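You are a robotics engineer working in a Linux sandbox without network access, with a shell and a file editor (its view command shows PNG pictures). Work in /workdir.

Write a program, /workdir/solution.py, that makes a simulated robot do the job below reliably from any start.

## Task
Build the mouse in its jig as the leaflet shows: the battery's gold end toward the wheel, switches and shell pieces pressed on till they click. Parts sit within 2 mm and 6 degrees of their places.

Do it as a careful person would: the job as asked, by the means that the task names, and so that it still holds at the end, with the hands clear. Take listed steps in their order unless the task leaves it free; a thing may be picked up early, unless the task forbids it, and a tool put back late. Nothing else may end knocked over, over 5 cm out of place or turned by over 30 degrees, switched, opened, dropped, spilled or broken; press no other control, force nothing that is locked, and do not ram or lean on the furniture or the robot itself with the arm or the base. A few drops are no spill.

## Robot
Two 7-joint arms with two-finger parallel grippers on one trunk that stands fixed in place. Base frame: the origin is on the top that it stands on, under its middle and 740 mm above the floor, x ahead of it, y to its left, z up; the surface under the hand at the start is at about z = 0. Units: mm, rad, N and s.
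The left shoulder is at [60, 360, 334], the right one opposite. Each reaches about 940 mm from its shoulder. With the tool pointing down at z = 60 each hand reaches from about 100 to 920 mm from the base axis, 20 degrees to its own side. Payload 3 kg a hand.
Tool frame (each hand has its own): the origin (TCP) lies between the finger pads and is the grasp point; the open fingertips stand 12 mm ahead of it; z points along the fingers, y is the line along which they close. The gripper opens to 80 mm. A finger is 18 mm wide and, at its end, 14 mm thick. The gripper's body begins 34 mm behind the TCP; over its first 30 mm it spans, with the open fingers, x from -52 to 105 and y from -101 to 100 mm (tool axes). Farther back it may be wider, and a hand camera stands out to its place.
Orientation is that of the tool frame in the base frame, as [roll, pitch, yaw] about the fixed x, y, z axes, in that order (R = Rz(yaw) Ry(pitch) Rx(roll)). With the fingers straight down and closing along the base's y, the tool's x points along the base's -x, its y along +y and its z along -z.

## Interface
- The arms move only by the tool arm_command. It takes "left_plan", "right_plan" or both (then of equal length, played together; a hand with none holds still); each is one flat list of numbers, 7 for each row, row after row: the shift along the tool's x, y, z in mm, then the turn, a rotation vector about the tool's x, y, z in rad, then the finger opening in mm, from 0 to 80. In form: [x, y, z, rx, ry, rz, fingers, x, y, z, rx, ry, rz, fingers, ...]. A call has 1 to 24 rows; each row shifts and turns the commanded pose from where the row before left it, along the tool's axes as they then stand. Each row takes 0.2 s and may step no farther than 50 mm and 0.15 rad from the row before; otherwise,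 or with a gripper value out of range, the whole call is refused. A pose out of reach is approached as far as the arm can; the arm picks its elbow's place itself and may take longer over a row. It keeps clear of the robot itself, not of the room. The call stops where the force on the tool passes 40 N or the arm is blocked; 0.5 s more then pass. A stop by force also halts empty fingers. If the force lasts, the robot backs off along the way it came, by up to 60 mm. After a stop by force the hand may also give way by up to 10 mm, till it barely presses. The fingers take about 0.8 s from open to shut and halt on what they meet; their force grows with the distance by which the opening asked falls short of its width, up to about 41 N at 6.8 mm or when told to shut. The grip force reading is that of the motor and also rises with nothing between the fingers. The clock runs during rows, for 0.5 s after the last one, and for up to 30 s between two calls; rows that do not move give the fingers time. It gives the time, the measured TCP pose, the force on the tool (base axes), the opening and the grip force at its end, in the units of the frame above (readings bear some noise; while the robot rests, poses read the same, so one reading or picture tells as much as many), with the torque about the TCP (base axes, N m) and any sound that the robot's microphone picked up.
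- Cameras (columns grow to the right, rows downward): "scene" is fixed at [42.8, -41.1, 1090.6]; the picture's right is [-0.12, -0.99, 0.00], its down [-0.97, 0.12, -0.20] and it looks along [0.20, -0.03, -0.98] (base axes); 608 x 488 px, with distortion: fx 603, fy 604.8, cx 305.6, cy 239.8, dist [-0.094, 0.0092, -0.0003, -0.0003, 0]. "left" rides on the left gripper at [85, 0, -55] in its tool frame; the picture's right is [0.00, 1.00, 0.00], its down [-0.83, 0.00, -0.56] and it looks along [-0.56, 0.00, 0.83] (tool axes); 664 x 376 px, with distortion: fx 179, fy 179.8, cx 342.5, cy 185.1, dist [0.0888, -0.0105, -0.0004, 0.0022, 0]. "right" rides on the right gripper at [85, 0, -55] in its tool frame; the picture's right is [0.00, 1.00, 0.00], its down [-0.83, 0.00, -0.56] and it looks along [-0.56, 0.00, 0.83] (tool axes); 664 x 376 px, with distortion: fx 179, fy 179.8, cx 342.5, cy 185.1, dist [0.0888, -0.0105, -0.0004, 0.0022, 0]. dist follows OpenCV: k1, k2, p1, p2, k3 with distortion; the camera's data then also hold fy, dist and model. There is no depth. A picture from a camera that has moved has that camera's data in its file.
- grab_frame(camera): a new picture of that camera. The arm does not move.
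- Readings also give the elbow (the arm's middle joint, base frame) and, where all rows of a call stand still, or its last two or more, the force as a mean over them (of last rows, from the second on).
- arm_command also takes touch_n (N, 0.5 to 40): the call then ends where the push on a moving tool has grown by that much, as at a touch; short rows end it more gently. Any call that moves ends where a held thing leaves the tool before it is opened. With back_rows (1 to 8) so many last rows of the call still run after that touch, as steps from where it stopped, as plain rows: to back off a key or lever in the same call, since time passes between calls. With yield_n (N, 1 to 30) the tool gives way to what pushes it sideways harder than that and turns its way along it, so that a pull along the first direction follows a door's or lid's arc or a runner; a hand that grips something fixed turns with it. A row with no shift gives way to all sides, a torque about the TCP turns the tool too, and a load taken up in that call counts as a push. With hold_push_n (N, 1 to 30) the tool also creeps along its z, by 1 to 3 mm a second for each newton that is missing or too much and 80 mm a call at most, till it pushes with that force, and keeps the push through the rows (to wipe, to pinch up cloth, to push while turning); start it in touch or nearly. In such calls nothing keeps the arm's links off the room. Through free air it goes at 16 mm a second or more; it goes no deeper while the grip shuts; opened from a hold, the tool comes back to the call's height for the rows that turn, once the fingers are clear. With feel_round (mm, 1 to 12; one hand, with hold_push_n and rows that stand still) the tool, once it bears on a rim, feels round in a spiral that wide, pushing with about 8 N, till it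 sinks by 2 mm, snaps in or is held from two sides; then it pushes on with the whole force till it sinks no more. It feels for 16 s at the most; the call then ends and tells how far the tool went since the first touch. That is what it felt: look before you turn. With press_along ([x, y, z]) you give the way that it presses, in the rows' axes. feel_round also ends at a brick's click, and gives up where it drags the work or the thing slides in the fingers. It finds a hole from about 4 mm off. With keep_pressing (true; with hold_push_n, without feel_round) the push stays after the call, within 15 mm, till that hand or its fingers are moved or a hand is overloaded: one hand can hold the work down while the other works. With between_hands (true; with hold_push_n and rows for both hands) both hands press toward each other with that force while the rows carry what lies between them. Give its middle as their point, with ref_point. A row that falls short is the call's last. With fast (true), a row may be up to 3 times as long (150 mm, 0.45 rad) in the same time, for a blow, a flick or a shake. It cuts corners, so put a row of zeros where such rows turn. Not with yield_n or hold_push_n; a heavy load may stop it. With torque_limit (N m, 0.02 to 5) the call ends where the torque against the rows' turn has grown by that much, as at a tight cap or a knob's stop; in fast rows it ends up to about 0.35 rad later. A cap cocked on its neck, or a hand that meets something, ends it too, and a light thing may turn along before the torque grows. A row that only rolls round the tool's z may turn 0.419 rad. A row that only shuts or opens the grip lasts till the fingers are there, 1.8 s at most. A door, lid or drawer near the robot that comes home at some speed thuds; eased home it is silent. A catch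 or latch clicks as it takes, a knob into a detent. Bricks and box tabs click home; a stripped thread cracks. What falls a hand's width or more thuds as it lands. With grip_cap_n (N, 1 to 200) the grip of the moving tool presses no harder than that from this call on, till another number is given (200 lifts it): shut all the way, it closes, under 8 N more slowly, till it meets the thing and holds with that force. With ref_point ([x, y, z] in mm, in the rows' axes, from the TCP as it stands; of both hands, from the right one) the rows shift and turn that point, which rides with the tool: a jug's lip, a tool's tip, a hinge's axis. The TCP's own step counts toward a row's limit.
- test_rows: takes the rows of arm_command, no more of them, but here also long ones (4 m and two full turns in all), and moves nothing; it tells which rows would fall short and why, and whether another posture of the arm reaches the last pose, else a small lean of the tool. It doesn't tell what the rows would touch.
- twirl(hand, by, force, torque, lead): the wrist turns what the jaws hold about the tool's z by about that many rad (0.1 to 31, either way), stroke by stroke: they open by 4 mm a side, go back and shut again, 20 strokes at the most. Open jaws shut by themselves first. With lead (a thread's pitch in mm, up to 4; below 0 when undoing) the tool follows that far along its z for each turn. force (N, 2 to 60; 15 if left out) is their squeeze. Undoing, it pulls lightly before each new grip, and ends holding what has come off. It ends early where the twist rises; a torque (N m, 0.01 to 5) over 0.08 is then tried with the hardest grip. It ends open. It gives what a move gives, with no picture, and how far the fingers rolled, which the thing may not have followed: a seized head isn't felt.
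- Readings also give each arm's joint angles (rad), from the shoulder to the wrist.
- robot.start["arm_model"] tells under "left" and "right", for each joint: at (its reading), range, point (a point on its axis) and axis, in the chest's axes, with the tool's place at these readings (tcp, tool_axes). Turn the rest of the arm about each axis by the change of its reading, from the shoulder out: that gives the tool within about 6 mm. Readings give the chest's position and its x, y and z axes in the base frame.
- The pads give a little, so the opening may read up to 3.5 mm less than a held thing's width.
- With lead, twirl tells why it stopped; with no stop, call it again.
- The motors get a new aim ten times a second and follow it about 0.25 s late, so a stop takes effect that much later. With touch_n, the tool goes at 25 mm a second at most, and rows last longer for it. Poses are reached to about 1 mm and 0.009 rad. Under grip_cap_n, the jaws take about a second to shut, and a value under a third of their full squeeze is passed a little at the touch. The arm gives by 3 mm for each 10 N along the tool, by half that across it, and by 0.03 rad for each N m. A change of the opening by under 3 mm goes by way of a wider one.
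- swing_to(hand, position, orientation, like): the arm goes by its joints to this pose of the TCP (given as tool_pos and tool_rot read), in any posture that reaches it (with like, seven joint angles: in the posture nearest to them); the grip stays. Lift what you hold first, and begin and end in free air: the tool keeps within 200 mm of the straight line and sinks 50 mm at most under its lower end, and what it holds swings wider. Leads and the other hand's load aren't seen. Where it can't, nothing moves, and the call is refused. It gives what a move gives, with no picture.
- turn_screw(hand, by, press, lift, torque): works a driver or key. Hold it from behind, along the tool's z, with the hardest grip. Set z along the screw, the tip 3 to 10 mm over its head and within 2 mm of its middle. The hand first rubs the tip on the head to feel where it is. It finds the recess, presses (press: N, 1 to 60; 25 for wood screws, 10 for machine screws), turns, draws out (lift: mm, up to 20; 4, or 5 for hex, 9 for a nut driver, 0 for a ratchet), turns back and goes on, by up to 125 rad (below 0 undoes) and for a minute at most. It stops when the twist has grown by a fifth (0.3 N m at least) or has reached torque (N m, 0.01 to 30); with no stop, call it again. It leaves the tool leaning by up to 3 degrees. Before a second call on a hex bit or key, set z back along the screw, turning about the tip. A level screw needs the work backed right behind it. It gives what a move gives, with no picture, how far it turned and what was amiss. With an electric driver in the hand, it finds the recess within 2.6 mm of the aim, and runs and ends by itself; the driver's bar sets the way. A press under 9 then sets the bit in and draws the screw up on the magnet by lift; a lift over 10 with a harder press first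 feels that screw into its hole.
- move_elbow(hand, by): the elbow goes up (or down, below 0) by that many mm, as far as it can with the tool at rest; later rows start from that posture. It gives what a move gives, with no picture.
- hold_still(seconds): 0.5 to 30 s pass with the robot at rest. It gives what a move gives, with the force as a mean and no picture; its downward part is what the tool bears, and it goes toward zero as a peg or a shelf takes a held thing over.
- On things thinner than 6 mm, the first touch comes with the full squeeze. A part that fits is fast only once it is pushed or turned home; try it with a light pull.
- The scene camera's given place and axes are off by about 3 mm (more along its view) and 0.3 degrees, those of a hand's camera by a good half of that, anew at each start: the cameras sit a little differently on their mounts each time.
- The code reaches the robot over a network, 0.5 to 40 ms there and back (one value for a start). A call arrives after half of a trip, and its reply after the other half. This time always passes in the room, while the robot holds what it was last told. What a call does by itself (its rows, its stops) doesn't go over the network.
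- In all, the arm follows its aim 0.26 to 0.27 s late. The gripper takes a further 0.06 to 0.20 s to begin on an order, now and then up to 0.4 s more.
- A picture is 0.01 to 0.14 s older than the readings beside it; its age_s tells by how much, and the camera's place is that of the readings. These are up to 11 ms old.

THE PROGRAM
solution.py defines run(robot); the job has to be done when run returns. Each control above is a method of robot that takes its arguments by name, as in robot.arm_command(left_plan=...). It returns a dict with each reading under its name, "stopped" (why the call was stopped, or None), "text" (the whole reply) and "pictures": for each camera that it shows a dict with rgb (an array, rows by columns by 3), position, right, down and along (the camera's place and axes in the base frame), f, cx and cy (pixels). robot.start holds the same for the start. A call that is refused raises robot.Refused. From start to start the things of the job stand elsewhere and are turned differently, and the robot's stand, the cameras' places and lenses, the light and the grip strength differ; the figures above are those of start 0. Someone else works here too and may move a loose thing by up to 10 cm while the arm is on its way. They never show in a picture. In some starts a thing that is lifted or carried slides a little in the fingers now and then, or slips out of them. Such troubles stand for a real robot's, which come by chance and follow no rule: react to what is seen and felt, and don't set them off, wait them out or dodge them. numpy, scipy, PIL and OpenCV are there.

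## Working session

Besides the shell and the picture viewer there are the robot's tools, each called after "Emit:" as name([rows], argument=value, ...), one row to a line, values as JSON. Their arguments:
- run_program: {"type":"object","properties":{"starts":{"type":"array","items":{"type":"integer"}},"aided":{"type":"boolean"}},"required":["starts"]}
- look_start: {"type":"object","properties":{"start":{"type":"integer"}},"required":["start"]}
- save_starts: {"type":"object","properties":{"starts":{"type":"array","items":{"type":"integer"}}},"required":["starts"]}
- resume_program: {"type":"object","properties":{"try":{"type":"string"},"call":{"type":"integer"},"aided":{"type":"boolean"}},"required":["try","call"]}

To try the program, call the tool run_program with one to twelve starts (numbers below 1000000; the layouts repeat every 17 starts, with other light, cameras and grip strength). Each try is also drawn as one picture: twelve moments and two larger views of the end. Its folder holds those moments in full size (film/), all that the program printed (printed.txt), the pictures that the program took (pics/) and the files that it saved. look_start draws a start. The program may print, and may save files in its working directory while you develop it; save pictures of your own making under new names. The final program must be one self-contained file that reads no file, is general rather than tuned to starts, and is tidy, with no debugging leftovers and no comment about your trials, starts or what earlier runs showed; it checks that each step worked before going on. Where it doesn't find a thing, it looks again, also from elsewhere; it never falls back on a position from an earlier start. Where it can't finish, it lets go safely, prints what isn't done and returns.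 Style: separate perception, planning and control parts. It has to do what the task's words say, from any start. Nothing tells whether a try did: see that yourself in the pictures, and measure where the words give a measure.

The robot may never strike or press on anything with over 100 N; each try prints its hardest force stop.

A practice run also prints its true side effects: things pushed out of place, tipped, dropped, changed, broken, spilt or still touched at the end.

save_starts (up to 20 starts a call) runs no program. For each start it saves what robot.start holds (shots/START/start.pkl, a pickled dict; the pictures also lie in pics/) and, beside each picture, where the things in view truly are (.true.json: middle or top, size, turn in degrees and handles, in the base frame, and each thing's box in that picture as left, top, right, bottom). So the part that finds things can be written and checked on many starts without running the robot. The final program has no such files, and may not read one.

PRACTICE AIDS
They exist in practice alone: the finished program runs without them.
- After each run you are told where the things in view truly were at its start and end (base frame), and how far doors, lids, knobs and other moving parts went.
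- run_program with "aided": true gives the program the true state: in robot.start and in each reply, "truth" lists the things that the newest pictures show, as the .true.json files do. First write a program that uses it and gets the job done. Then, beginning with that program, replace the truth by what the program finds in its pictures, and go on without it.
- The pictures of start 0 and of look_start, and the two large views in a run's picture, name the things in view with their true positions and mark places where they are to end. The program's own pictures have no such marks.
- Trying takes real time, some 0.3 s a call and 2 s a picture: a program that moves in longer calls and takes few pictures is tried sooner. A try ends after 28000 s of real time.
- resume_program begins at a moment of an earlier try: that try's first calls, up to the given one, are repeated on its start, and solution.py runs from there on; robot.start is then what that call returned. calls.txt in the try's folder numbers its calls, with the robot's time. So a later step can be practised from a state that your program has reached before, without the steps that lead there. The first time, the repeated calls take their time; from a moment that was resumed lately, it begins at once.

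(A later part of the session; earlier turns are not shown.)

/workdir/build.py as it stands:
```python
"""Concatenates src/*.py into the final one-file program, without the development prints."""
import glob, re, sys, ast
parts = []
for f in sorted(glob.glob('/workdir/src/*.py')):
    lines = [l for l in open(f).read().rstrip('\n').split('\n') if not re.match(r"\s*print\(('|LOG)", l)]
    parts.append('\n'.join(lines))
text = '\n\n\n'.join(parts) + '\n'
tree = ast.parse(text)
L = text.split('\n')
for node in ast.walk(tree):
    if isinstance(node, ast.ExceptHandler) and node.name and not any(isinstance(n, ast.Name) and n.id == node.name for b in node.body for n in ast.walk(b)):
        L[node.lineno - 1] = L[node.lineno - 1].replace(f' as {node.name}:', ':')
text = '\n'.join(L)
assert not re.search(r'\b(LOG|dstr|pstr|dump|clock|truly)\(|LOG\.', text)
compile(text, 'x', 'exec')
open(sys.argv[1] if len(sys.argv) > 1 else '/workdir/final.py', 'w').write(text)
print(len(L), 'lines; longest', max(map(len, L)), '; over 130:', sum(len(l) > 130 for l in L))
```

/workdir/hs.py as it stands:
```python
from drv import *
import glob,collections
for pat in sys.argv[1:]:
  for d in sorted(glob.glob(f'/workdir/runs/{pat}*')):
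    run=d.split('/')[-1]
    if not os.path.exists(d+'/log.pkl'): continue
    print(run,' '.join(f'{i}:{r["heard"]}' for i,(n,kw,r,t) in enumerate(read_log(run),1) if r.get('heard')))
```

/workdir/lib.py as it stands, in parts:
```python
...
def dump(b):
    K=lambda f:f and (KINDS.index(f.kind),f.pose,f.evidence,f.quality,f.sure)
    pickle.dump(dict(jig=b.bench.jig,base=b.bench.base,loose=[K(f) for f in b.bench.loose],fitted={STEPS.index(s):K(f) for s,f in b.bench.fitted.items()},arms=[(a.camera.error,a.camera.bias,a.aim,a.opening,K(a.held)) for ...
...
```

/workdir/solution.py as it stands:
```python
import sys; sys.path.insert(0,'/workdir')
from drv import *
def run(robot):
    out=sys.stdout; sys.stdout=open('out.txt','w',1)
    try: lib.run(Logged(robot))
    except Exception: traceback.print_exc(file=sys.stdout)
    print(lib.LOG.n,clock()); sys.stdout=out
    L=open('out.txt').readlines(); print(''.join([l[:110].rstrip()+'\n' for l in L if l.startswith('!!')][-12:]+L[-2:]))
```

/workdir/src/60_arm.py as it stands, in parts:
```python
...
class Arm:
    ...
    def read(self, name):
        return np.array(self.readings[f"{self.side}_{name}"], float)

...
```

Emit:
run_program(starts=[198,199,200,201,202,203,204,216,218,220], aided=true)

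```text
start 198: the program ran to its end; ended at 1219 s after 747 calls; force stops 0; side effects: none; picture: runs/051_start198/film.png
truly, at the start (base frame, mm): sensor lens middle [122.0, -46.0, 8.0], turned -137.0 degrees; mouse circuit board middle [242.0, 272.0, 21.0], turned -165.0 degrees; steel weight middle [416.0, 18.0, 19.0], turned 75.0 degrees; steel weight middle [101.0, -2.0, 7.0], turned -140.0 degrees; scroll wheel middle [255.0, 50.0, 26.0], turned -90.0 degrees; mouse battery middle [162.0, 192.0, 19.0], turned -59.0 degrees; red microswitch middle [239.0, 148.0, 17.0], turned 132.0 degrees; red microswitch middle [141.0, -154.0, 17.0], turned -102.0 degrees; nose strip middle [366.0, 21.0, 16.0], turned 171.0 degrees; orange speed key middle [406.0, -91.0, 16.0], turned -145.0 degrees; left mouse button middle [346.0, -201.0, 20.0], turned -49.0 degrees; right mouse button middle [335.0, -87.0, 20.0], turned -76.0 degrees; teal palm cover middle [333.0, 235.0, 28.0], turned -136.0 degrees; mouse leaflet middle [578.0, -57.0, 133.0], turned -90.0 degrees; brown work board middle [300.0, -35.0, 15.0], turned -90.0 degrees; grey mouse base middle [250.0, -35.0, 19.0], turned -90.0 degrees
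truly, at the end (base frame, mm): steel weight middle [227.0, -18.0, 22.0], turned -65.0 degrees; scroll wheel middle [284.0, -36.0, 37.0], turned -91.0 degrees; mouse battery middle [226.0, -35.0, 22.0], turned -91.0 degrees; nose strip middle [302.0, -37.0, 27.0], turned -91.0 degrees; orange speed key middle [263.0, -36.0, 37.0], turned -91.0 degrees; left mouse button middle [281.0, -19.0, 33.0], turned -90.0 degrees; right mouse button middle [281.0, -53.0, 33.0], turned -93.0 degrees; teal palm cover middle [225.0, -35.0, 33.0], turned -91.0 degrees
The mouse is built.
742 [1360s cpu 172s 422M]

start 199: the program ran to its end; ended at 1117 s after 700 calls; force stops 0; side effects: none; picture: runs/051_start199/film.png
truly, at the start (base frame, mm): sensor lens middle [385.0, -224.0, 20.0], turned -85.0 degrees; mouse circuit board middle [449.0, -22.0, 21.0], turned 170.0 degrees; steel weight middle [335.0, -122.0, 19.0], turned 129.0 degrees; steel weight middle [210.0, -266.0, 19.0], turned -4.0 degrees; scroll wheel middle [305.0, 50.0, 26.0], turned -90.0 degrees; mouse battery middle [374.0, -288.0, 19.0], turned -153.0 degrees; red microswitch middle [382.0, -10.0, 17.0], turned -93.0 degrees; red microswitch middle [372.0, 138.0, 17.0], turned -166.0 degrees; nose strip middle [146.0, -128.0, 4.0], turned 54.0 degrees; orange speed key middle [155.0, -24.0, 2.0], turned -156.0 degrees; left mouse button middle [486.0, 120.0, 20.0], turned -1.0 degrees; right mouse button middle [209.0, 71.0, 20.0], turned 44.0 degrees; teal palm cover middle [260.0, 232.0, 28.0], turned 101.0 degrees; mouse leaflet middle [625.0, -35.0, 133.0], turned -90.0 degrees; brown work board middle [350.0, -35.0, 15.0], turned -90.0 degrees; grey mouse base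 middle [300.0, -35.0, 19.0], turned -90.0 degrees
truly, at the end (base frame, mm): steel weight middle [277.0, -53.0, 22.0], turned -111.0 degrees; steel weight middle [277.0, -19.0, 22.0], turned 50.0 degrees; scroll wheel middle [335.0, -36.0, 37.0], turned -89.0 degrees; mouse battery middle [276.0, -36.0, 21.0], turned -90.0 degrees; nose strip middle [352.0, -36.0, 27.0], turned -90.0 degrees; orange speed key middle [314.0, -36.0, 37.0], turned -90.0 degrees; left mouse button middle [331.0, -19.0, 33.0], turned -89.0 degrees; right mouse button middle [331.0, -53.0, 33.0], turned -90.0 degrees; teal palm cover middle [275.0, -36.0, 33.0], turned -90.0 degrees
!! 187 it is no longer where it was seen
The mouse is built.
696 [1252s cpu 157s 392M]

start 200: the program ran to its end; ended at 1359 s after 824 calls; force stops 0; side effects: none; picture: runs/051_start200/film.png
truly, at the start (base frame, mm): sensor lens middle [320.0, -256.0, 20.0], turned 101.0 degrees; mouse circuit board middle [113.0, 16.0, 9.0], turned -58.0 degrees; steel weight middle [395.0, -130.0, 19.0], turned 52.0 degrees; steel weight middle [226.0, -340.0, 19.0], turned 158.0 degrees; scroll wheel middle [255.0, 50.0, 26.0], turned -90.0 degrees; mouse battery middle [225.0, 78.0, 19.0], turned 167.0 degrees; nose strip middle [364.0, -106.0, 16.0], turned -88.0 degrees; orange speed key middle [204.0, -190.0, 16.0], turned -128.0 degrees; left mouse button middle [346.0, 220.0, 20.0], turned 121.0 degrees; right mouse button middle [118.0, -130.0, 21.0], turned -74.0 degrees; teal palm cover middle [363.0, -52.0, 28.0], turned 93.0 degrees; mouse leaflet middle [585.0, -22.0, 133.0], turned -90.0 degrees; brown work board middle [300.0, -35.0, 15.0], turned -90.0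 degrees
truly, at the end (base frame, mm): mouse circuit board middle [277.0, -35.0, 30.0], turned -89.0 degrees; scroll wheel middle [285.0, -34.0, 37.0], turned -89.0 degrees; red microswitch middle [288.0, -47.0, 27.0], turned 91.0 degrees; nose strip middle [302.0, -34.0, 27.0], turned -89.0 degrees; orange speed key middle [264.0, -35.0, 37.0], turned -89.0 degrees; left mouse button middle [281.0, -18.0, 33.0], turned -89.0 degrees; right mouse button middle [282.0, -51.0, 33.0], turned -90.0 degrees; teal palm cover middle [225.0, -35.0, 33.0], turned -89.0 degrees
!! 229 it is no longer where it was seen
!! 785 it slid in the fingers
The mouse is built.
819 [1623s cpu 231s 560M]

start 201: the program ran to its end; ended at 1326 s after 818 calls; force stops 0; side effects: none; picture: runs/051_start201/film.png
truly, at the start (base frame, mm): sensor lens middle [253.0, -324.0, 20.0], turned 23.0 degrees; mouse circuit board middle [375.0, 161.0, 21.0], turned 106.0 degrees; steel weight middle [108.0, -13.0, 7.0], turned 7.0 degrees; steel weight middle [307.0, -19.0, 19.0], turned 136.0 degrees; scroll wheel middle [255.0, 0.0, 26.0], turned -90.0 degrees; mouse battery middle [393.0, -183.0, 19.0], turned 20.0 degrees; red microswitch middle [214.0, -277.0, 17.0], turned 96.0 degrees; red microswitch middle [215.0, 219.0, 17.0], turned 168.0 degrees; nose strip middle [175.0, -211.0, 16.0], turned -46.0 degrees; orange speed key middle [343.0, -118.0, 16.0], turned -173.0 degrees; left mouse button middle [347.0, -66.0, 20.0], turned -167.0 degrees; right mouse button middle [384.0, 84.0, 20.0], turned 6.0 degrees; teal palm cover middle [161.0, 90.0, 27.0], turned 79.0 degrees; mouse leaflet middle [575.0, -85.0, 133.0], turned -90.0 degrees
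truly, at the end (base frame, mm): sensor lens middle [263.0, -86.0, 22.0], turned 90.0 degrees; mouse circuit board middle [276.0, -86.0, 30.0], turned -90.0 degrees; steel weight middle [227.0, -69.0, 22.0], turned 104.0 degrees; steel weight middle [227.0, -103.0, 22.0], turned -146.0 degrees; scroll wheel middle [285.0, -86.0, 37.0], turned -90.0 degrees; mouse battery middle [226.0, -86.0, 22.0], turned -90.0 degrees; nose strip middle [302.0, -86.0, 27.0], turned -89.0 degrees; orange speed key middle [264.0, -86.0, 37.0], turned -90.0 degrees; left mouse button middle [281.0, -69.0, 33.0], turned -89.0 degrees; right mouse button middle [281.0, -103.0, 33.0], turned -90.0 degrees; teal palm cover middle [225.0, -86.0, 33.0], turned -89.0 degrees
The mouse is built.
813 [1507s cpu 183s 410M]

start 202: the program ran to its end; ended at 1388 s after 823 calls; force stops 0; side effects: none; picture: runs/051_start202/film.png
truly, at the start (base frame, mm): sensor lens middle [394.0, -76.0, 20.0], turned -155.0 degrees; mouse circuit board middle [408.0, -145.0, 21.0], turned -93.0 degrees; steel weight middle [340.0, -233.0, 19.0], turned 135.0 degrees; steel weight middle [141.0, 27.0, 19.0], turned -178.0 degrees; scroll wheel middle [255.0, 50.0, 26.0], turned -90.0 degrees; mouse battery middle [423.0, 12.0, 19.0], turned 80.0 degrees; red microswitch middle [409.0, 47.0, 17.0], turned -156.0 degrees; red microswitch middle [22.0, -81.0, 5.0], turned 61.0 degrees; nose strip middle [371.0, 37.0, 16.0], turned -29.0 degrees; orange speed key middle [156.0, -28.0, 16.0], turned -23.0 degrees; left mouse button middle [89.0, -94.0, 8.0], turned 100.0 degrees; right mouse button middle [265.0, -98.0, 20.0], turned -5.0 degrees; teal palm cover middle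 [361.0, 167.0, 28.0], turned 41.0 degrees; mouse leaflet middle [575.0, -35.0, 133.0], turned -90.0 degrees; brown work board middle [300.0, -35.0, 15.0], turned -90.0 degrees; grey mouse base middle [250.0, -35.0, 19.0], turned -90.0 degrees
truly, at the end (base frame, mm): scroll wheel middle [283.0, -36.0, 37.0], turned -90.0 degrees; nose strip middle [301.0, -36.0, 27.0], turned -90.0 degrees; orange speed key middle [262.0, -36.0, 37.0], turned -90.0 degrees; left mouse button middle [280.0, -19.0, 33.0], turned -90.0 degrees; right mouse button middle [280.0, -52.0, 33.0], turned -90.0 degrees; teal palm cover middle [223.0, -35.0, 33.0], turned -90.0 degrees
!! 171 the right arm stopped on its way: out of reach
!! 320 it slid in the fingers
!! 389 it slipped out of the fingers
!! 492 it is no longer where it was seen
!! 687 it slipped out of the fingers
The mouse is built.
819 [1568s cpu 203s 414M]

start 203: the program ran to its end; ended at 1207 s after 736 calls; force stops 0; side effects: none; picture: runs/051_start203/film.png
truly, at the start (base frame, mm): mouse circuit board middle [466.0, 204.0, 21.0], turned 115.0 degrees; mouse battery middle [168.0, 221.0, 7.0], turned -1.0 degrees; orange speed key middle [420.0, -212.0, 16.0], turned -109.0 degrees; left mouse button middle [372.0, 271.0, 20.0], turned -96.0 degrees; right mouse button middle [515.0, 85.0, 19.0], turned -175.0 degrees; teal palm cover middle [440.0, -1.0, 28.0], turned -10.0 degrees; mouse leaflet middle [625.0, 15.0, 133.0], turned -90.0 degrees
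truly, at the end (base frame, mm): scroll wheel middle [335.0, 14.0, 37.0], turned -92.0 degrees; orange speed key middle [314.0, 15.0, 37.0], turned -92.0 degrees; left mouse button middle [332.0, 31.0, 33.0], turned -92.0 degrees; right mouse button middle [331.0, -2.0, 33.0], turned -92.0 degrees; teal palm cover middle [275.0, 16.0, 33.0], turned -92.0 degrees
The mouse is built.
735 [1533s cpu 261s 534M]

start 204: the program ran to its end; ended at 1224 s after 718 calls; force stops 0; side effects: none; picture: runs/051_start204/film.png
truly, at the start (base frame, mm): sensor lens middle [142.0, 33.0, 20.0], turned 146.0 degrees; mouse circuit board middle [415.0, -176.0, 21.0], turned -88.0 degrees; steel weight middle [311.0, 14.0, 19.0], turned -19.0 degrees; steel weight middle [361.0, -124.0, 19.0], turned 52.0 degrees; scroll wheel middle [255.0, 0.0, 26.0], turned -90.0 degrees; mouse battery middle [387.0, -58.0, 19.0], turned 100.0 degrees; nose strip middle [265.0, -382.0, 16.0], turned 124.0 degrees; orange speed key middle [318.0, -324.0, 16.0], turned -18.0 degrees; left mouse button middle [341.0, 38.0, 23.0], turned 69.0 degrees; right mouse button middle [120.0, -235.0, 8.0], turned 24.0 degrees; teal palm cover middle [110.0, 141.0, 21.0], turned 94.0 degrees; mouse leaflet middle [574.0, -50.0, 133.0], turned -90.0 degrees
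truly, at the end (base frame, mm): steel weight middle [226.0, -67.0, 22.0], turned 24.0 degrees; steel weight middle [226.0, -101.0, 22.0], turned 167.0 degrees; scroll wheel middle [284.0, -84.0, 37.0], turned -89.0 degrees; mouse battery middle [226.0, -84.0, 22.0], turned -90.0 degrees; nose strip middle [302.0, -84.0, 27.0], turned -89.0 degrees; orange speed key middle [263.0, -84.0, 37.0], turned -89.0 degrees; left mouse button middle [281.0, -67.0, 33.0], turned -89.0 degrees; right mouse button middle [281.0, -101.0, 33.0], turned -90.0 degrees; teal palm cover middle [224.0, -84.0, 33.0], turned -90.0 degrees
The mouse is built.
712 [1503s cpu 226s 406M]

start 216: the program ran to its end; ended at 1496 s after 928 calls; force stops 0; side effects: none; picture: runs/051_start216/film.png
truly, at the start (base frame, mm): sensor lens middle [385.0, -224.0, 20.0], turned -85.0 degrees; mouse circuit board middle [449.0, -22.0, 21.0], turned 170.0 degrees; steel weight middle [335.0, -122.0, 19.0], turned 129.0 degrees; steel weight middle [210.0, -266.0, 19.0], turned -4.0 degrees; scroll wheel middle [305.0, 50.0, 26.0], turned -90.0 degrees; mouse battery middle [374.0, -288.0, 19.0], turned -153.0 degrees; red microswitch middle [382.0, -10.0, 17.0], turned -93.0 degrees; red microswitch middle [372.0, 138.0, 17.0], turned -166.0 degrees; nose strip middle [146.0, -128.0, 4.0], turned 54.0 degrees; orange speed key middle [155.0, -24.0, 2.0], turned -156.0 degrees; left mouse button middle [486.0, 121.0, 20.0], turned -1.0 degrees; right mouse button middle [209.0, 71.0, 20.0], turned 44.0 degrees; teal palm cover middle [260.0, 232.0, 28.0], turned 101.0 degrees; mouse leaflet middle [625.0, -35.0, 133.0], turned -90.0 degrees; brown work board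 middle [350.0, -35.0, 15.0], turned -90.0 degrees; grey mouse base middle [300.0, -35.0, 19.0], turned -90.0 degrees
truly, at the end (base frame, mm): scroll wheel middle [335.0, -35.0, 37.0], turned -89.0 degrees; orange speed key middle [314.0, -35.0, 37.0], turned -89.0 degrees; left mouse button middle [331.0, -18.0, 33.0], turned -88.0 degrees; right mouse button middle [332.0, -51.0, 33.0], turned -90.0 degrees; teal palm cover middle [275.0, -35.0, 33.0], turned -89.0 degrees
!! 433 it slipped out of the fingers
!! 549 it slipped out of the fingers
!! 630 it is no longer where it was seen
!! 716 it slipped out of the fingers
The mouse is built.
924 [1669s cpu 208s 468M]

start 218: the program ran to its end; ended at 1358 s after 807 calls; force stops 0; side effects: none; picture: runs/051_start218/film.png
truly, at the start (base frame, mm): sensor lens middle [253.0, -324.0, 20.0], turned 23.0 degrees; mouse circuit board middle [375.0, 161.0, 21.0], turned 106.0 degrees; steel weight middle [108.0, -13.0, 7.0], turned 7.0 degrees; steel weight middle [307.0, -19.0, 19.0], turned 136.0 degrees; scroll wheel middle [255.0, 0.0, 26.0], turned -90.0 degrees; mouse battery middle [393.0, -183.0, 19.0], turned 20.0 degrees; red microswitch middle [214.0, -277.0, 17.0], turned 96.0 degrees; red microswitch middle [215.0, 219.0, 17.0], turned 168.0 degrees; nose strip middle [175.0, -211.0, 16.0], turned -46.0 degrees; orange speed key middle [343.0, -118.0, 16.0], turned -173.0 degrees; left mouse button middle [347.0, -66.0, 20.0], turned -167.0 degrees; right mouse button middle [384.0, 84.0, 20.0], turned 6.0 degrees; teal palm cover middle [161.0, 90.0, 27.0], turned 79.0 degrees; mouse leaflet middle [575.0, -85.0, 133.0], turned -90.0 degrees
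truly, at the end (base frame, mm): scroll wheel middle [284.0, -84.0, 37.0], turned -89.0 degrees; nose strip middle [302.0, -85.0, 27.0], turned -90.0 degrees; orange speed key middle [264.0, -85.0, 37.0], turned -90.0 degrees; left mouse button middle [281.0, -68.0, 33.0], turned -89.0 degrees; right mouse button middle [281.0, -102.0, 33.0], turned -92.0 degrees; teal palm cover middle [225.0, -85.0, 33.0], turned -90.0 degrees
!! 524 it slipped out of the fingers
The mouse is built.
802 [1601s cpu 231s 498M]

start 220: the program ran to its end; ended at 1218 s after 753 calls; force stops 0; side effects: none; picture: runs/051_start220/film.png
truly, at the start (base frame, mm): sensor lens middle [304.0, -76.0, 20.0], turned 130.0 degrees; mouse circuit board middle [466.0, 204.0, 21.0], turned 115.0 degrees; steel weight middle [304.0, -147.0, 19.0], turned 17.0 degrees; steel weight middle [225.0, -214.0, 19.0], turned -153.0 degrees; scroll wheel middle [305.0, 100.0, 26.0], turned -90.0 degrees; mouse battery middle [168.0, 221.0, 7.0], turned -1.0 degrees; red microswitch middle [389.0, 169.0, 17.0], turned 146.0 degrees; red microswitch middle [330.0, 248.0, 17.0], turned -13.0 degrees; nose strip middle [282.0, 65.0, 16.0], turned -40.0 degrees; orange speed key middle [420.0, -212.0, 16.0], turned -109.0 degrees; left mouse button middle [372.0, 271.0, 20.0], turned -96.0 degrees; right mouse button middle [515.0, 85.0, 19.0], turned -175.0 degrees; teal palm cover middle [440.0, -1.0, 28.0], turned -10.0 degrees; mouse leaflet middle [625.0, 15.0, 133.0], turned -90.0 degrees; brown work board middle [350.0, 15.0, 15.0], turned -90.0 degrees; grey mouse base middle [300.0, 15.0, 19.0], turned -90.0 degrees
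truly, at the end (base frame, mm): scroll wheel middle [334.0, 14.0, 37.0], turned -91.0 degrees; nose strip middle [351.0, 15.0, 27.0], turned -90.0 degrees; orange speed key middle [313.0, 15.0, 37.0], turned -90.0 degrees; left mouse button middle [330.0, 32.0, 33.0], turned -90.0 degrees; right mouse button middle [330.0, -1.0, 33.0], turned -90.0 degrees; teal palm cover middle [274.0, 16.0, 33.0], turned -91.0 degrees
!! 138 it is no longer where it was seen
The mouse is built.
749 [1551s cpu 260s 489M]
```

```bash
cd /workdir; python hs.py 051 | sed -E "s/(a |an |the )//g" | cut -c1-330; for s in 198 199 200 201 202 203 204 216 218 220; do grep -B8 "is in its place" runs/051_start$s/out.txt | grep -E "placed|in its place" | sed -E 's/  base ([0-9]+) .*placed/placed/' | awk '/placed/{l=$0} /in its place/{print $2,$3,l}' ; done | sort -s -k1,1 | grep -E "^(wheel|lens|left|right)" | cut -c1-120
```

```text
051_start198 203:snap 249:snap 465:snap 532:snap 620:snap 696:snap 732:snap
051_start199 212:snap 245:snap 421:snap 490:snap 567:snap 644:snap 687:snap
051_start200 280:snap 327:snap 497:snap 564:snap 640:snap 753:snap 810:snap
051_start201 244:snap 269:snap 470:snap 540:snap 619:snap 703:snap 804:snap
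051_start202 197:snap 265:snap 480:snap 558:snap 657:snap 687:thud 767:snap 810:snap
051_start203 227:snap 272:snap 465:snap 531:snap 607:snap 683:snap 726:snap
051_start204 195:snap 220:snap 388:snap 479:snap 556:snap 663:snap 704:snap
051_start216 206:snap 231:snap 407:snap 433:thud 549:thud 617:snap 716:thud 796:snap 873:snap 915:snap
051_start218 288:snap 313:snap 506:snap 595:snap 673:snap 749:snap 793:snap
051_start220 226:snap 272:snap 467:snap 530:snap 608:snap 686:snap 741:snap
left button placed [-0.28 -0.13 -0.1 ] [0.2 0.7 0.8] 0.99 true [0.2 0.4 0.2] yaw -90.0 tilt 0
left button placed [ 0.14 -0.13 -0.75] [0.5 1.8 0.5] 0.93 true [-0.9  1.1  0.9] yaw -89.0 tilt 0
left button placed [0.23 0.11 0.02] [ 0.6  0.6 -0.4] 0.95 true [-0.4  0.3  0.1] yaw -89.0 tilt 0
left button placed [-0.12 -0.07  0.  ] [-0.3  0.4  0.2] 1.04 true [0.3 0.3 0.3] yaw -89.0 tilt 0
left button placed [-0.36  0.18 -0.01] [-0.1  1.3 -0.3] 0.67 true [0.5 0.3 0.2] yaw -90.0 tilt 0
left button placed [-0.17 -0.13 -0.13] [-0.2  0.6  0.1] 1.14 true [0.2 0.7 0.2] yaw -92.0 tilt 0
left button placed [-0.55  0.54  0.8 ] [ 2.3  0.4 -0.1] 0.77 true [-0.6  0.2 -0.6] yaw -89.0 tilt 0
left button placed [-0.01 -0.02 -0.3 ] [-0.1  0.5  0.8] 0.95 true [0.2 0.2 0.5] yaw -89.0 tilt 0
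left button placed [-0.1  -0.06 -0.24] [-0.1  0.5  0.1] 0.8 true [0.2 0.4 0.5] yaw -89.0 tilt 0
left button placed [ 0.11 -0.02 -0.15] [-0.3  0.9 -0.6] 0.87 true [-0.2 -0.3  0.3] yaw -90.0 tilt 0
lens is placed [-0.31  0.21  0.09] [-0.3  0.3 -0.2] 0.92 true [-0.3 -0.1 -0.2] yaw -90.0 tilt 0
lens is placed [-0.01  0.2   0.05] [-0.3  0.6  0.3] 1.12 true [-0.1  0.5 -0.2] yaw -90.0 tilt 0
lens is placed [ 0.12  0.3  -0.38] [-0.2  0.4  0.2] 1.11 true [-0.3  0.3  0.3] yaw 90.0 tilt 0
lens is placed [ 0.22  0.03 -0.48] [-0.4 -0.   0.2] 1.28 true [-0.3 -0.2  0.4] yaw 90.0 tilt 0
lens is placed [-0.19  0.1  -0.37] [ 0.6 -0.2 -0. ] 0.96 true [0.  0.2 0.3] yaw -90.0 tilt 0
lens is placed [-0.08  0.22 -0.07] [-0.   0.5  0.3] 1.22 true [-0.4 -0.1 -0. ] yaw 90.0 tilt 0
lens is placed [ 0.08  0.49 -0.14] [0.3 0.  0.7] 1.08 true [-0.4  0.1  0. ] yaw 90.0 tilt 0
lens is placed [-0.28  0.3  -0.18] [ 0.2 -0.1  0.4] 1.28 true [-0.3 -0.4  0.1] yaw -90.0 tilt 0
lens is placed [ 0.07  0.01 -0.42] [ 0.1 -0.1  0.1] 1.0 true [-0.4 -0.3  0.3] yaw 90.0 tilt 0
lens is placed [0.16 0.48 0.2 ] [-0.2 -0.   0.8] 1.18 true [-0.2 -0.3 -0.3] yaw 90.0 tilt 0
right button placed [ 0.63 -0.21 -0.26] [ 0.6 -0.6 -2. ] 1.01 true [0.5 0.  0.4] yaw -94.0 tilt 0
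right button placed [-0.01  0.05  0.46] [ 1.3 -0.2 -0.3] 0.85 true [-0.1  0.7 -0.3] yaw -90.0 tilt 0
right button placed [ 0.42 -0.14  0.18] [ 1.1  0.1 -1.1] 0.98 true [-0.2  0.5 -0. ] yaw -90.0 tilt 0
right button placed [ 0.09  0.89 -0.09] [ 4.3 -1.6 -0. ] 1.48 true [-0.2  0.   1.1] yaw 104.0 tilt 0
right button placed [0.39 0.07 0.45] [ 1.2 -0.3 -0.4] 0.88 true [ 0.4  0.1 -0.3] yaw -90.0 tilt 0
right button placed [-0.14 -0.14 -0.09] [-0.1 -0.3  0.1] 0.9 true [0.6 0.3 0.2] yaw -92.0 tilt 0
right button placed [ 0.27 -0.06 -0.06] [-0.1 -1.2 -0.4] 0.85 true [ 0.1 -0.4  0.3] yaw -90.0 tilt 0
right button placed [ 0.98 -0.41  0.11] [ 0.7 -0.5 -2. ] 0.96 true [-0.3 -0.1  0.1] yaw -91.0 tilt 0
right button placed [0.6  0.03 0.06] [ 0.1 -0.4 -1.5] 0.89 true [-0.5  0.   0.2] yaw -91.0 tilt 0
right button placed [ 0.28 -0.33 -0.54] [ 0.1 -0.7 -0.4] 0.85 true [0.3 0.1 0.7] yaw -91.0 tilt 0
wheel is placed [-0.37 -0.11  0.21] [ 0.   1.6 -0.7] 0.93 true [0.3 0.  0.2] yaw -90.0 tilt 18
wheel is placed [-0.78 -0.12 -0.15] [0.  3.4 0.4] 0.89 true [-0.  -0.6  0.6] yaw -90.0 tilt 18
wheel is placed [-0.93  0.47 -0.3 ] [-0.   3.4 -0. ] 0.96 true [-0.8 -0.1  0.7] yaw -90.0 tilt 18
wheel is placed [-0.39  0.41  0.04] [ 0.   0.2 -0.2] 0.96 true [ 0.5 -0.2  0.4] yaw -90.0 tilt 18
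wheel is placed [ 0.03 -0.71  0.15] [-0.   0.6 -0.7] 0.81 true [0.5 0.2 0.3] yaw -89.0 tilt 18
wheel is placed [-0.45 -0.33  0.43] [0.  1.9 1. ] 0.86 true [ 0.  -0.4 -0. ] yaw -90.0 tilt 18
wheel is placed [-0.84 -0.02 -0.15] [0.  2.9 0.5] 0.98 true [ 0.2 -0.7  0.6] yaw -90.0 tilt 18
wheel is placed [ 0.05 -0.43 -0.25] [-0.   2.1  1. ] 1.08 true [ 0.4 -0.6  0.7] yaw -90.0 tilt 18
wheel is placed [-0.11  0.14  0.13] [ 0.  -0.7 -0.8] 0.94 true [-0.4 -0.   0.3] yaw -90.0 tilt 18
wheel is placed [0.07 0.14 0.15] [-0.   0.7  0.2] 0.8 true [-0.2  0.4  0.3] yaw -90.0 tilt 18
```

```bash
cd /workdir && cp -r src src_bak51 && python build.py solution.py && python lint.py solution.py 120; cat lint.py | head -40; grep -nE "LOG|dstr|pstr|truth|open\(|pickle|clock|TODO|trial|debug|#.*start" solution.py; grep -n "^#" solution.py | grep -v "=====" ; diff built_049.py solution.py; cp solution.py built_052.py
```

```text
3078 lines; longest 120 ; over 130: 0
0 over 120
import ast,sys,re,collections
s=open(sys.argv[1]).read(); t=ast.parse(s)
use=collections.Counter()
for n in ast.walk(t):
    if isinstance(n,ast.Name) and isinstance(n.ctx,ast.Load): use[n.id]+=1
    if isinstance(n,ast.Attribute) and isinstance(n.ctx,ast.Load): use[n.attr]+=1
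for n in ast.walk(t):
    if isinstance(n,(ast.FunctionDef,ast.ClassDef)) and not use[n.name] and n.name[:2]!='__': print('unused def',n.name)
    if isinstance(n,ast.Attribute) and isinstance(n.ctx,ast.Store) and not use[n.attr]: print('unused attr',n.attr)
    if isinstance(n,ast.Name) and isinstance(n.ctx,ast.Store) and not use[n.id] and n.id!='_': print('unused name',n.id)
    if isinstance(n,ast.alias) and not use[n.asname or n.name]: print('unused import',n.name)
    if isinstance(n,ast.ExceptHandler) and n.name and not any(isinstance(m,ast.Name) and m.id==n.name for m in ast.walk(n)): print('unused as',n.lineno)
    if isinstance(n,ast.FunctionDef):
        L={m.id for m in ast.walk(n) if isinstance(m,ast.Name) and isinstance(m.ctx,ast.Load)}
        S={m.id for m in ast.walk(n) if isinstance(m,ast.Name) and isinstance(m.ctx,ast.Store)}|{a.arg for a in n.args.args}
        if S-L-{'_','self'}: print('unused local',n.name,S-L-{'_','self'})
for i,l in enumerate(s.split('\n'),1):
    if len(l)>int(sys.argv[2]): print(i,len(l),l.strip())
print(sum(len(l)>120 for l in s.split('\n')),'over 120')
17:# GEOMETRY (millimetres and radians; a pose is a 4 x 4 matrix)
187:# MODELS: the parts, the work board and the hand
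188:# (mouse frame: origin on the board under the base's middle, y toward the nose, z up)
478:# PERCEPTION: cameras, drawing shapes, and fitting them to pictures
489:# Each colour's tint, and the least and most brightness that it has beside the work board's.
1270:# PLANNING: postures of the arms and ways between them
2230:# CONTROL: moving the arms
2417:# CONTROL: looking for things
2424:# The hand's heading and lean, and where the jig then lies in the tool frame.
2679:# CONTROL: building the mouse
3050a3051,3055
>     def shortfalls(self):
>         """What is not done."""
>         return ([f"the {step.kind.name} is not fitted" for step in self.bench.unfitted()]
>                 + ["a part has not clicked home"] * self.unfastened())
> 
3065,3068d3069
<         if builder.unfastened() > 0:
<             print(f"All parts are in, but {builder.unfastened()} came off and did not click again.")
<         else:
<             print("The mouse is built.")
3070,3071c3071
<         names = [step.kind.name for step in builder.bench.unfitted()]
<         print(f"Stopped at the {names[0]}: {reason}. Not fitted: {', '.join(names)}.")
---
>         print(f"Stopping, since {reason}.")
3075a3076,3077
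>     shortfalls = builder.shortfalls()
>     print(f"Not done: {'; '.join(shortfalls)}." if shortfalls else "The mouse is built.")
```

```bash
cd /workdir && cat src/40_kin.py | sed -n 1,203p; sed -n 86,249p src/24_fit.py
```

```text
# =============================================================================
# PLANNING: postures of the arms and ways between them
# =============================================================================

HAND_BALLS = np.array([(0, y, -66, 40) for y in (-72, -36, 0, 36, 72)]
                      + [(85, 0, -55, 24), (50, 0, -70, 15), (-38, 0, -58, 25), (0, -40, -15, 22), (0, 40, -15, 22),
                         (0, 0, -125, 58), (0, 0, -175, 55), (0, 0, -215, 55)], float)
WRIST_BALLS = 3
EASY_RANGE = np.array([(-2.2, 2.2), (-1.1, 1.6), (-1.25, 1.25), (0.6, 3), (-2.5, 2.5), (-0.35, 3), (-4, 4)])
LOOSE_TOP = 48.0
COLUMN_BERTH = 94.0


class Kinematics:
    """One arm as a chain of joints; all methods take many postures at once."""

    def __init__(self, model, chest):
        self.rest = np.array(model["at"])
        self.low, self.high = np.clip(np.array(model["range"]) + (0.04, -0.04), *EASY_RANGE.T[..., None]).T
        self.points = np.array(model["point"]) + chest
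        self.axes = unit(model["axis"])
        self.tool = pose(np.array(model["tool_axes"]).T, np.array(model["tcp"]) + chest)
        self.cross = np.array([np.cross(np.eye(3), a) for a in self.axes])
        self.shoulder = self.points[0]
        self.radii = np.r_[HAND_BALLS[:, 3], 72, 62, 62, 80, 72, 68, 68]

    def forward(self, joints):
        """Tool poses, and the points and directions of the joints' axes."""
        joints = np.atleast_2d(joints)
        frame = np.tile(np.eye(4), (len(joints), 1, 1))
        points, axes = [], []
        for i, angle in enumerate((joints - self.rest).T):
            points.append(frame[:, :3, :3] @ self.points[i] + frame[:, :3, 3])
            axes.append(frame[:, :3, :3] @ self.axes[i])
            step = np.tile(np.eye(4), (len(joints), 1, 1))
            angle, k = angle[:, None, None], self.cross[i]
            step[:, :3, :3] += np.sin(angle) * k + (1 - np.cos(angle)) * (k @ k)
            step[:, :3, 3] = self.points[i] - step[:, :3, :3] @ self.points[i]
            frame = frame @ step
        return frame @ self.tool, np.stack(points, 1), np.stack(axes, 1)

    def margin(self, joints):
        return np.minimum(joints - self.low, self.high - joints)

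    def solve(self, targets, seeds, rounds=45, relax=True):
        """Joint angles for the target poses, and which of them are reached."""
        joints = np.array(seeds, float)
        targets = np.broadcast_to(targets, (len(joints), 4, 4))
        for step in range(rounds + 1):
            tool, points, axes = self.forward(joints)
            miss = np.c_[(targets[:, :3, 3] - tool[:, :3, 3]) / 300,
                         turn_vector(targets[:, :3, :3] @ tool[:, :3, :3].transpose(0, 2, 1))]
            if step == rounds:
                break
            jacobian = np.concatenate([np.cross(axes, tool[:, None, :3, 3] - points) / 300, axes], 2)
            ease = np.clip(self.margin(joints) / 0.25, 0.08, 1)[..., None] * jacobian
            undo = ease @ np.linalg.inv(jacobian.transpose(0, 2, 1) @ ease + 3e-4 * np.eye(6))
            drift = np.zeros_like(joints)
            if relax and step < rounds - 8:
                drift = 0.25 * (np.exp((self.low - joints) / 0.25) - np.exp((joints - self.high) / 0.25))
                drift[:, 2] -= 0.04 * joints[:, 2]
            rest = miss - np.einsum("nj,njk->nk", drift, jacobian)
            change = drift + np.einsum("njk,nk->nj", undo, rest)
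            change *= np.minimum(1, 0.45 / np.maximum(np.abs(change).max(1, keepdims=True), 1e-9))
            joints = np.clip(joints + change, self.low + 0.02, self.high - 0.02)
        return joints, np.linalg.norm(miss, axis=1) < 1.5e-3

    def seeds(self, target):
        """Postures with the elbow up from which to look for a way to the target."""
        reach = target[:3, 3] - 200 * target[:3, 2] - self.shoulder
        bearing = np.arctan2(reach[1], reach[0]) * self.axes[0, 2]
        return np.array([(bearing, -0.2, 0, 2.4, forearm, 0.9, roll)
                         for forearm, roll in ((0, -2.7), (0, -0.8), (0, 1.1), (1.5, -2.2), (1.5, 0.6),
                                               (-1.5, -2.2), (-1.5, 0.6))])

    def balls(self, joints):
        """Centres of balls that cover the hand, the wrist, the forearm and the upper arm."""
        tool, points, _ = self.forward(joints)
        hand = apply_each(tool, HAND_BALLS[:, :3])
        shoulder, upper, elbow, wrist = (points[:, i] for i in (1, 2, 3, 4))
        links = [wrist, 0.7 * wrist + 0.3 * elbow, 0.35 * wrist + 0.65 * elbow, elbow,
                 0.85 * upper + 0.15 * shoulder, 0.55 * upper + 0.45 * shoulder, 0.25 * upper + 0.75 * shoulder]
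        return np.concatenate([hand, np.stack(links, 1)], 1)

    def strain(self, joints):
        return np.exp(-self.margin(joints) / 0.15).sum(-1) + 0.3 * np.abs(joints[..., 2]) + 0.08 * joints[..., 4] ** 2


class Room:
    """What stands fixed: the walls, the rack, the trunk, the arms' feet and the leaflet behind the work board."""

    def __init__(self, shoulders):
        self.shoulders = shoulders
        self.leaflet_foot = None

    def distance(self, points):
        drum = np.maximum(np.hypot(points[..., 0], points[..., 1]) - 55, points[..., 2] - 95)
        gaps = [drum, box_distance(points, (-110, -28, 86), (82, 28, 116)),
                segment_distance(points, (0, 0, 110), (-230, 0, 900)) - 28]
        if self.leaflet_foot is None:
            gaps.append(np.maximum(points[..., 2] - LEAFLET_TOP, 450 - points[..., 0]))
        else:
            x, y, z = np.moveaxis(apply(inverse(self.leaflet_foot), points), -1, 0)
            leaflet = np.maximum.reduce([0.566 * z - 0.824 * x, z - LEAFLET_TOP, np.abs(y) - 265])
            gaps += [leaflet, 190 - x, 635 - np.abs(y)]
        for shoulder in self.shoulders:
            x, y, z = np.moveaxis(points - shoulder * (1, 1, 0), -1, 0)
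            y, taper = np.abs(y), 0.2 * np.clip(z - 14, 0, 170)
            foot = np.maximum.reduce([y - 95 + taper, 0.66 * x + 0.75 * y - 76 + taper / 2, x - 72, -160 - x, z - 145])
            gaps += [foot - 2, segment_distance(points, shoulder * (1, 1, 0), shoulder) - COLUMN_BERTH]
        return np.minimum.reduce(gaps)


class Reach:
    """Chooses postures for an arm, and ways between postures, that touch nothing."""

    def __init__(self, kinematics, room):
        self.kin, self.room = kinematics, room
        self.random = np.random.default_rng(0)
        self.refused = []

    def fixed_gap(self, balls, hand):
        """The least gap that an arm's balls, or the first of them, leave to the room and to the other arm's column.

        With `hand`, the hand too must stay clear of the room and above all loose parts.
        """
        number = np.arange(balls.shape[1])
        radii, in_hand = self.kin.radii[number], number < len(HAND_BALLS) - WRIST_BALLS
        top = self.kin.shoulder * (1, -1, 1)
        column = segment_distance(balls, top * (1, 1, 0), top) - np.where(in_hand, 96, 146)
        room = np.where((hand | ~in_hand) & (number < len(self.kin.radii) - 2), self.room.distance(balls), np.inf)
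        ground = np.where(hand | (number >= len(HAND_BALLS) - 1), balls[..., 2] - LOOSE_TOP, np.inf)
        return (np.minimum.reduce([column, room, ground]) - radii).min(1)

    def clearance(self, joints, others=None, hand=True):
        """The least gap to what is fixed and to the other arm's balls."""
        balls, first = self.kin.balls(joints), 0 if hand else len(HAND_BALLS) - WRIST_BALLS
        gap = self.fixed_gap(balls, hand)
        if others is not None:
            between = np.linalg.norm(balls[:, :, None] - others, axis=-1) - self.kin.radii[:, None] - self.kin.radii
            gap = np.minimum(gap, between[:, first:].min((1, 2)))
        return gap

    def awkwardness(self, tools):
        """A quick guess at the cost of tool poses; infinite for most of those that the arm cannot take."""
        balls = apply_each(tools, HAND_BALLS[:, :3])
        folded = ramp(np.linalg.norm(balls[:, -1] - self.kin.shoulder, axis=1), 310, 200)
        return np.where((self.fixed_gap(balls, False) > 3) & (folded < 1), 2 * folded, np.inf)

    def postures(self, chains, others=None, near=None):
        """For each chain of nearby tool poses, the easiest postures along it and their strain (inf: none)."""
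        chains = np.array(chains)
        seeds = np.array([self.kin.seeds(chain[0]) for chain in chains])
        count = seeds.shape[1]
        joints, track, cost = seeds.reshape(-1, 7), [], 0
        for i in range(chains.shape[1]):
            joints, reached = self.kin.solve(np.repeat(chains[:, i], count, 0), joints, 12 if i else 45, relax=not i)
            gap = self.clearance(joints, others, hand=False)
            fine = reached & (gap > 3)
            if i:
                fine &= np.abs(joints - track[-1]).max(1) < 1.0
            cost = np.maximum(cost, np.where(fine, self.kin.strain(joints) + np.exp(-np.maximum(gap, 0) / 15), np.inf))
            track.append(joints)
        for refused in self.refused:
            cost = cost + 4 * np.exp(-np.square(np.stack(track) - refused) @ (2, 2, 2, 2, 1, 1, 0.2)).max(0)
        if near is not None:
            cost = cost + 0.02 * np.abs(joints - near).sum(1)
        best = cost.reshape(-1, count).argmin(1) + count * np.arange(len(chains))
        return np.stack(track, 1)[best], cost[best]

    def way_is_free(self, a, b, others):
        share = np.linspace(0, 1, 25)
        joints = a + share[:, None] * (b - a)
        gaps = self.clearance(joints, others)
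        needed = np.minimum(20, np.minimum(gaps[0] + 40 * share, gaps[-1] + 40 * (1 - share)) - 3)
        tool = self.kin.forward(joints)[0][:, :3, 3]
        return bool((gaps >= needed).all() and tool[:, 2].min() > 0.88 * min(tool[0, 2], tool[-1, 2])
                    and segment_distance(tool, tool[0], tool[-1] + 1e-3).max() < 170)

    def way(self, a, b, others):
        """Postures to swing through on a short free way, ending with b, or None."""
        if self.way_is_free(a, b, others):
            return [b]
        spread = np.linspace(0.03, 0.7, 400)[:, None]
        vias = a + self.random.uniform(0.1, 0.9, spread.shape) * (b - a)
        vias += self.random.normal(0, spread, (len(spread), 7))
        vias[:, 1] -= self.random.uniform(0, 0.6, len(vias))
        vias = np.clip(vias, self.kin.low + 0.1, self.kin.high - 0.1)
        vias = vias[self.clearance(vias, others) > 20]
        tools = self.kin.forward(np.r_[[a, b], vias])[0][:, :3, 3]
        detours = sum(np.linalg.norm(tools[2:] - tools[i], axis=1) + 60 * np.abs(vias - end).max(1)
                      for i, end in enumerate((a, b)))
        ends = [], []
        for via in vias[np.argsort(detours + tools[2:, 2])]:
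            free = self.way_is_free(a, via, others), self.way_is_free(via, b, others)
            if all(free):
                return [via, b]
            if any(free):
                ends[free[1]].append(via)
        for first, second in itertools.product(ends[0][:40:3], ends[1][:40:3]):
            if self.way_is_free(first, second, others):
                return [first, second, b]
        return None
SLIDING = np.array([1, 1, 0.01, 1e-4, 1e-4, 0.03])


def refine(shape, views, at, reaches=(1.5, 1.0, 0.7, 0.5, 0.5), leeway=LOOSE, expected=None):
    """Moves the pose till the shape's edges lie on those in the views; `leeway` ties it to the expected pose."""
    expected = at if expected is None else expected
    for reach in reaches:
        centre = apply(at, shape.centre)
        stiffness = np.diag(0.05 / np.square(leeway))
        pull = stiffness @ np.r_[apply(expected, shape.centre) - centre, difference(expected, at)[1]]
        for view in views:
            outline = view.outline(shape, at)
            if not len(outline.points):
                continue
            misses, weights = view.match(outline, reach)
            weights = weights / (1 + (misses / (0.4 * reach)) ** 2) * min(view.sharpness / 2, 1) ** 2
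            points = apply(at, outline.points)
            local = apply(inverse(view.pose), points)
            normals = np.c_[outline.across, -(outline.across * local[:, :2]).sum(1) / local[:, 2]]
            normals = normals * (view.focal / view.scale / local[:, 2:]) @ view.pose[:3, :3].T
            jacobian = np.c_[normals, np.cross(points - centre, normals)]
            stiffness += jacobian.T @ (jacobian * weights[:, None])
            pull += jacobian.T @ (weights * misses)
        step = np.linalg.solve(stiffness, pull)
        at = shifted(turned_about(at, step[3:], centre), step[:3])
    return at


@dataclass(eq=False)
class Find:
    """A part's pose as seen. `evidence` grows with the edges that it explains; `quality` is near 1 for a true one."""
    kind: Kind
    pose: np.ndarray
    evidence: float = 0.0
    quality: float = 0.0
    sure: bool = False
    steady: bool = False
    misses: int = 0

    @property
    def centre(self):
        return apply(self.pose, self.kind.shape.centre)

    @property
    def marks(self):
        return apply(self.pose, thinned(self.kind.shape.skin, self.kind.shape.radius / 1.5))


def drift(a, b, camera):
    """How far apart two finds of one part look to a camera."""
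    rays = [unit(apply(find.pose, find.kind.shape.vertices) - camera[:3, 3]) for find in (a, b)]
    return np.linalg.norm(rays[0] - rays[1], axis=1).mean() * np.linalg.norm(a.centre - camera[:3, 3])


def judge(kind, views, at):
    evidence = length = 0
    for view in views:
        outline = view.outline(kind.shape, at)
        if not len(outline.points):
            continue
        likeness = view.likeness(kind)
        strength, parallel = view.edge_strength(outline, np.array([-0.25, 0, 0.25]))
        inside = lookup(likeness, outline.pixels - outline.across * view.inset)
        weights = outline.lengths * np.where(outline.crease, 0.4, 1) * lookup(view.seen, outline.pixels)
        evidence += weights @ ((strength * parallel).max(1) * inside - CHANCE)
        colours = np.r_[kind.shape.colours, -1][outline.faces]
        for colour in np.unique(kind.shape.colours):
            body = cv2.erode(np.float32(colours == colour), np.ones((5, 5))) * view.seen
            evidence -= 0.1 * (1 - kind.mirrors) ** 2 * (body * (1 - view.resemblance(colour))).sum() / view.scale ** 2
        length += weights.sum()
    return Find(kind, at, evidence / len(views), evidence / (length + 10) / kind.clarity)


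def plunger_evidence(view, at):
    """Above zero where a switch's top face is paler at its plunger's place, below zero where it is evenly red."""
    shape, redness = SWITCH.shape, view.tone[..., 1]
    faces, upended = (view.draw(shape, p) for p in (at, at @ UPENDED))
    top = cv2.erode(np.uint8(np.r_[shape.normals[:, 2], 0][upended] < -0.9) & (view.seen > 0), np.ones((3, 3))) > 0
    plunger = shape.colours[faces] == CREAM
    if not (top & ~plunger).any():
        return 0.0
    shares = redness[top & plunger] / max(np.median(redness[top & ~plunger]), 0.2)
    return (0.8 - np.clip(shares, 0.3, 1)).sum() / view.scale ** 2


def right_way_up(views, at):
    """A switch's pose, turned over if its plunger shows on the other side."""
    odds = sum(plunger_evidence(view, at) - plunger_evidence(view, at @ UPENDED) for view in views)
    print('   plunger', round(odds, 2))
    return at if odds > -0.6 else at @ UPENDED


def best_fit(kind, views, guesses, leeway=LOOSE, expected=None):
    finds = [judge(kind, views, refine(kind.shape, views, at, (1.6, 1.0, 0.7), leeway)) for at in guesses]
    finds = sorted(finds, key=lambda find: -find.evidence)[:2]
    finds = [judge(kind, views, refine(kind.shape, views, find.pose, (1.0, 0.7, 0.5, 0.5), leeway, expected))
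             for find in finds]
    best = max(finds, key=lambda find: find.evidence)
    return judge(kind, views, right_way_up(views, best.pose)) if kind is SWITCH else best


def views_of(pictures, centre, radius, holder=None, things=()):
    """Views of a point, given in the base frame or in the holder's tool frame, with what hides it."""
    views = []
    for picture in pictures:
        frame = picture.hands[holder][1] if holder else np.eye(4)
        view = View(picture, centre, radius, frame, GLOW if holder else 0)
        for shape, at in [*((hand_shape(opening), at) for opening, at in picture.hands.values()), *things]:
            view.hide_behind(shape, inverse(frame) @ at)
        views.append(view)
    return views


def lattice(step, *reaches):
    """Points within an ellipsoid round the origin."""
    axes = [np.arange(-int(reach / step), int(reach / step) + 1) * step for reach in reaches]
    points = np.stack(np.meshgrid(*axes), -1).reshape(-1, 3)
    return points[np.linalg.norm(points / np.maximum(reaches, 1e-6), axis=1) < 1.05]


def distinct_ups(kind, ups):
    """Leaves out the directions that the part's symmetry makes alike."""
    kept = []
    for up in ups:
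        if kind.round_about is not None:
            along = up @ kind.round_about
            up = along * kind.round_about + np.sqrt(max(1 - along ** 2, 0)) * (X if kind.round_about[2] else Z)
        if all((np.array(kind.symmetries)[:, :3, :3] @ up @ other).max() < 0.99 for other in kept):
            kept.append(up)
    return kept


def lying(kind, up, heading, ground):
    """The pose in which the part rests over a point on the ground, with its direction `up` pointing up."""
    rotation = turn(Z * heading) @ tool_axes(up, Y if abs(up[1]) < 0.9 else X).T
    lowest = (kind.shape.vertices @ up).min()
    return pose(rotation, ground - rotation @ kind.shape.centre * (1, 1, 0) - lowest * Z)


def find_lying(kind, pictures, ground, reach, things, any_way=False):
    """The part's pose near a point on the ground: at rest there, or else leaning in any way."""
    views = views_of(pictures, ground + Z * 0.45 * kind.shape.radius, 1.25 * kind.shape.radius + reach, things=things)
    slack = max(0.6, kind.shape.radius / 25)
    ups = distinct_ups(kind, ASPECTS if any_way else kind.rests + kind.shape.rests)
    poses = [lying(kind, up, heading, ground) for up in ups for heading in np.arange(0, 2 * np.pi, np.pi / 20)]
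    shifts = lattice(1.6 * slack, reach, reach, 0)
    if any_way:
        shifts = lattice(2 * slack, reach, reach, 9)
        shifts = shifts[shifts[:, 2] > -3]
    return best_fit(kind, views, search(kind, views, poses, shifts, slack, 14 if any_way else 6),
                    LOOSE if any_way else LOOSE * (1, 1, 0.1, 0.3, 0.3, 1))


def find_near(kind, pictures, expected, things, holder=None, reach=(4, 4, 4), sway=(0.2, 0.2, 0.2), leeway=LOOSE,
              fine=False):
    """The part's pose near the expected one, in the base frame or in the holder's tool frame."""
    centre = apply(expected, kind.shape.centre)
    views = views_of(pictures, centre, 1.15 * kind.shape.radius + max(reach), holder, things)
    slack, twist_step = (0.7, 0.015) if fine else (max(0.6, kind.shape.radius / 30), 0.1)
    poses = [turned_about(expected, twist, centre) for twist in lattice(twist_step, *sway)]
    guesses = search(kind, views, poses, lattice(1.6 * slack, *reach), slack, 4)
    find = best_fit(kind, views, [expected] + guesses, leeway, expected)
    find.pose = twin_nearest(kind, find.pose, expected)
    return find
```

```bash
cd /workdir && python - <<'E'
bar='# '+'='*77
for f,t in (('22_calib','PERCEPTION: calibrating the hands\' cameras'),('24_fit','PERCEPTION: the pose of a part'),('26_survey','PERCEPTION: what lies on the table'),('42_grasp','PLANNING: grasps and the room that they need'),('44_plan','PLANNING: how to pick, pass, seat, press and look')):
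    p=f'src/{f}.py'; s=open(p).read(); open(p,'w').write(f'{bar}\n# {t}\n{bar}\n\n'+s)
s=open('src/20_view.py').read(); open('src/20_view.py','w').write(s.replace('cameras, drawing shapes, and fitting them to pictures','cameras, colours, and drawing shapes'))
E
python build.py solution.py && python lint.py solution.py 120; diff built_052.py solution.py | grep -v '=====' ; python - <<'E'
import ast
a,b=(ast.dump(ast.parse(open(f'/workdir/{f}').read())) for f in('built_052.py','solution.py')); print('same code',a==b)
E
cp solution.py built_052.py
```

```text
3098 lines; longest 120 ; over 130: 0
0 over 120
478c478
< # PERCEPTION: cameras, drawing shapes, and fitting them to pictures
---
> # PERCEPTION: cameras, colours, and drawing shapes
727a728,731
> # PERCEPTION: calibrating the hands' cameras
> 
804a809,812
> # PERCEPTION: the pose of a part
> 
1054a1063,1066
> # PERCEPTION: what lies on the table
> 
1473a1486,1489
> # PLANNING: grasps and the room that they need
> 
1744a1761,1764
> 
> # PLANNING: how to pick, pass, seat, press and look
same code True
```

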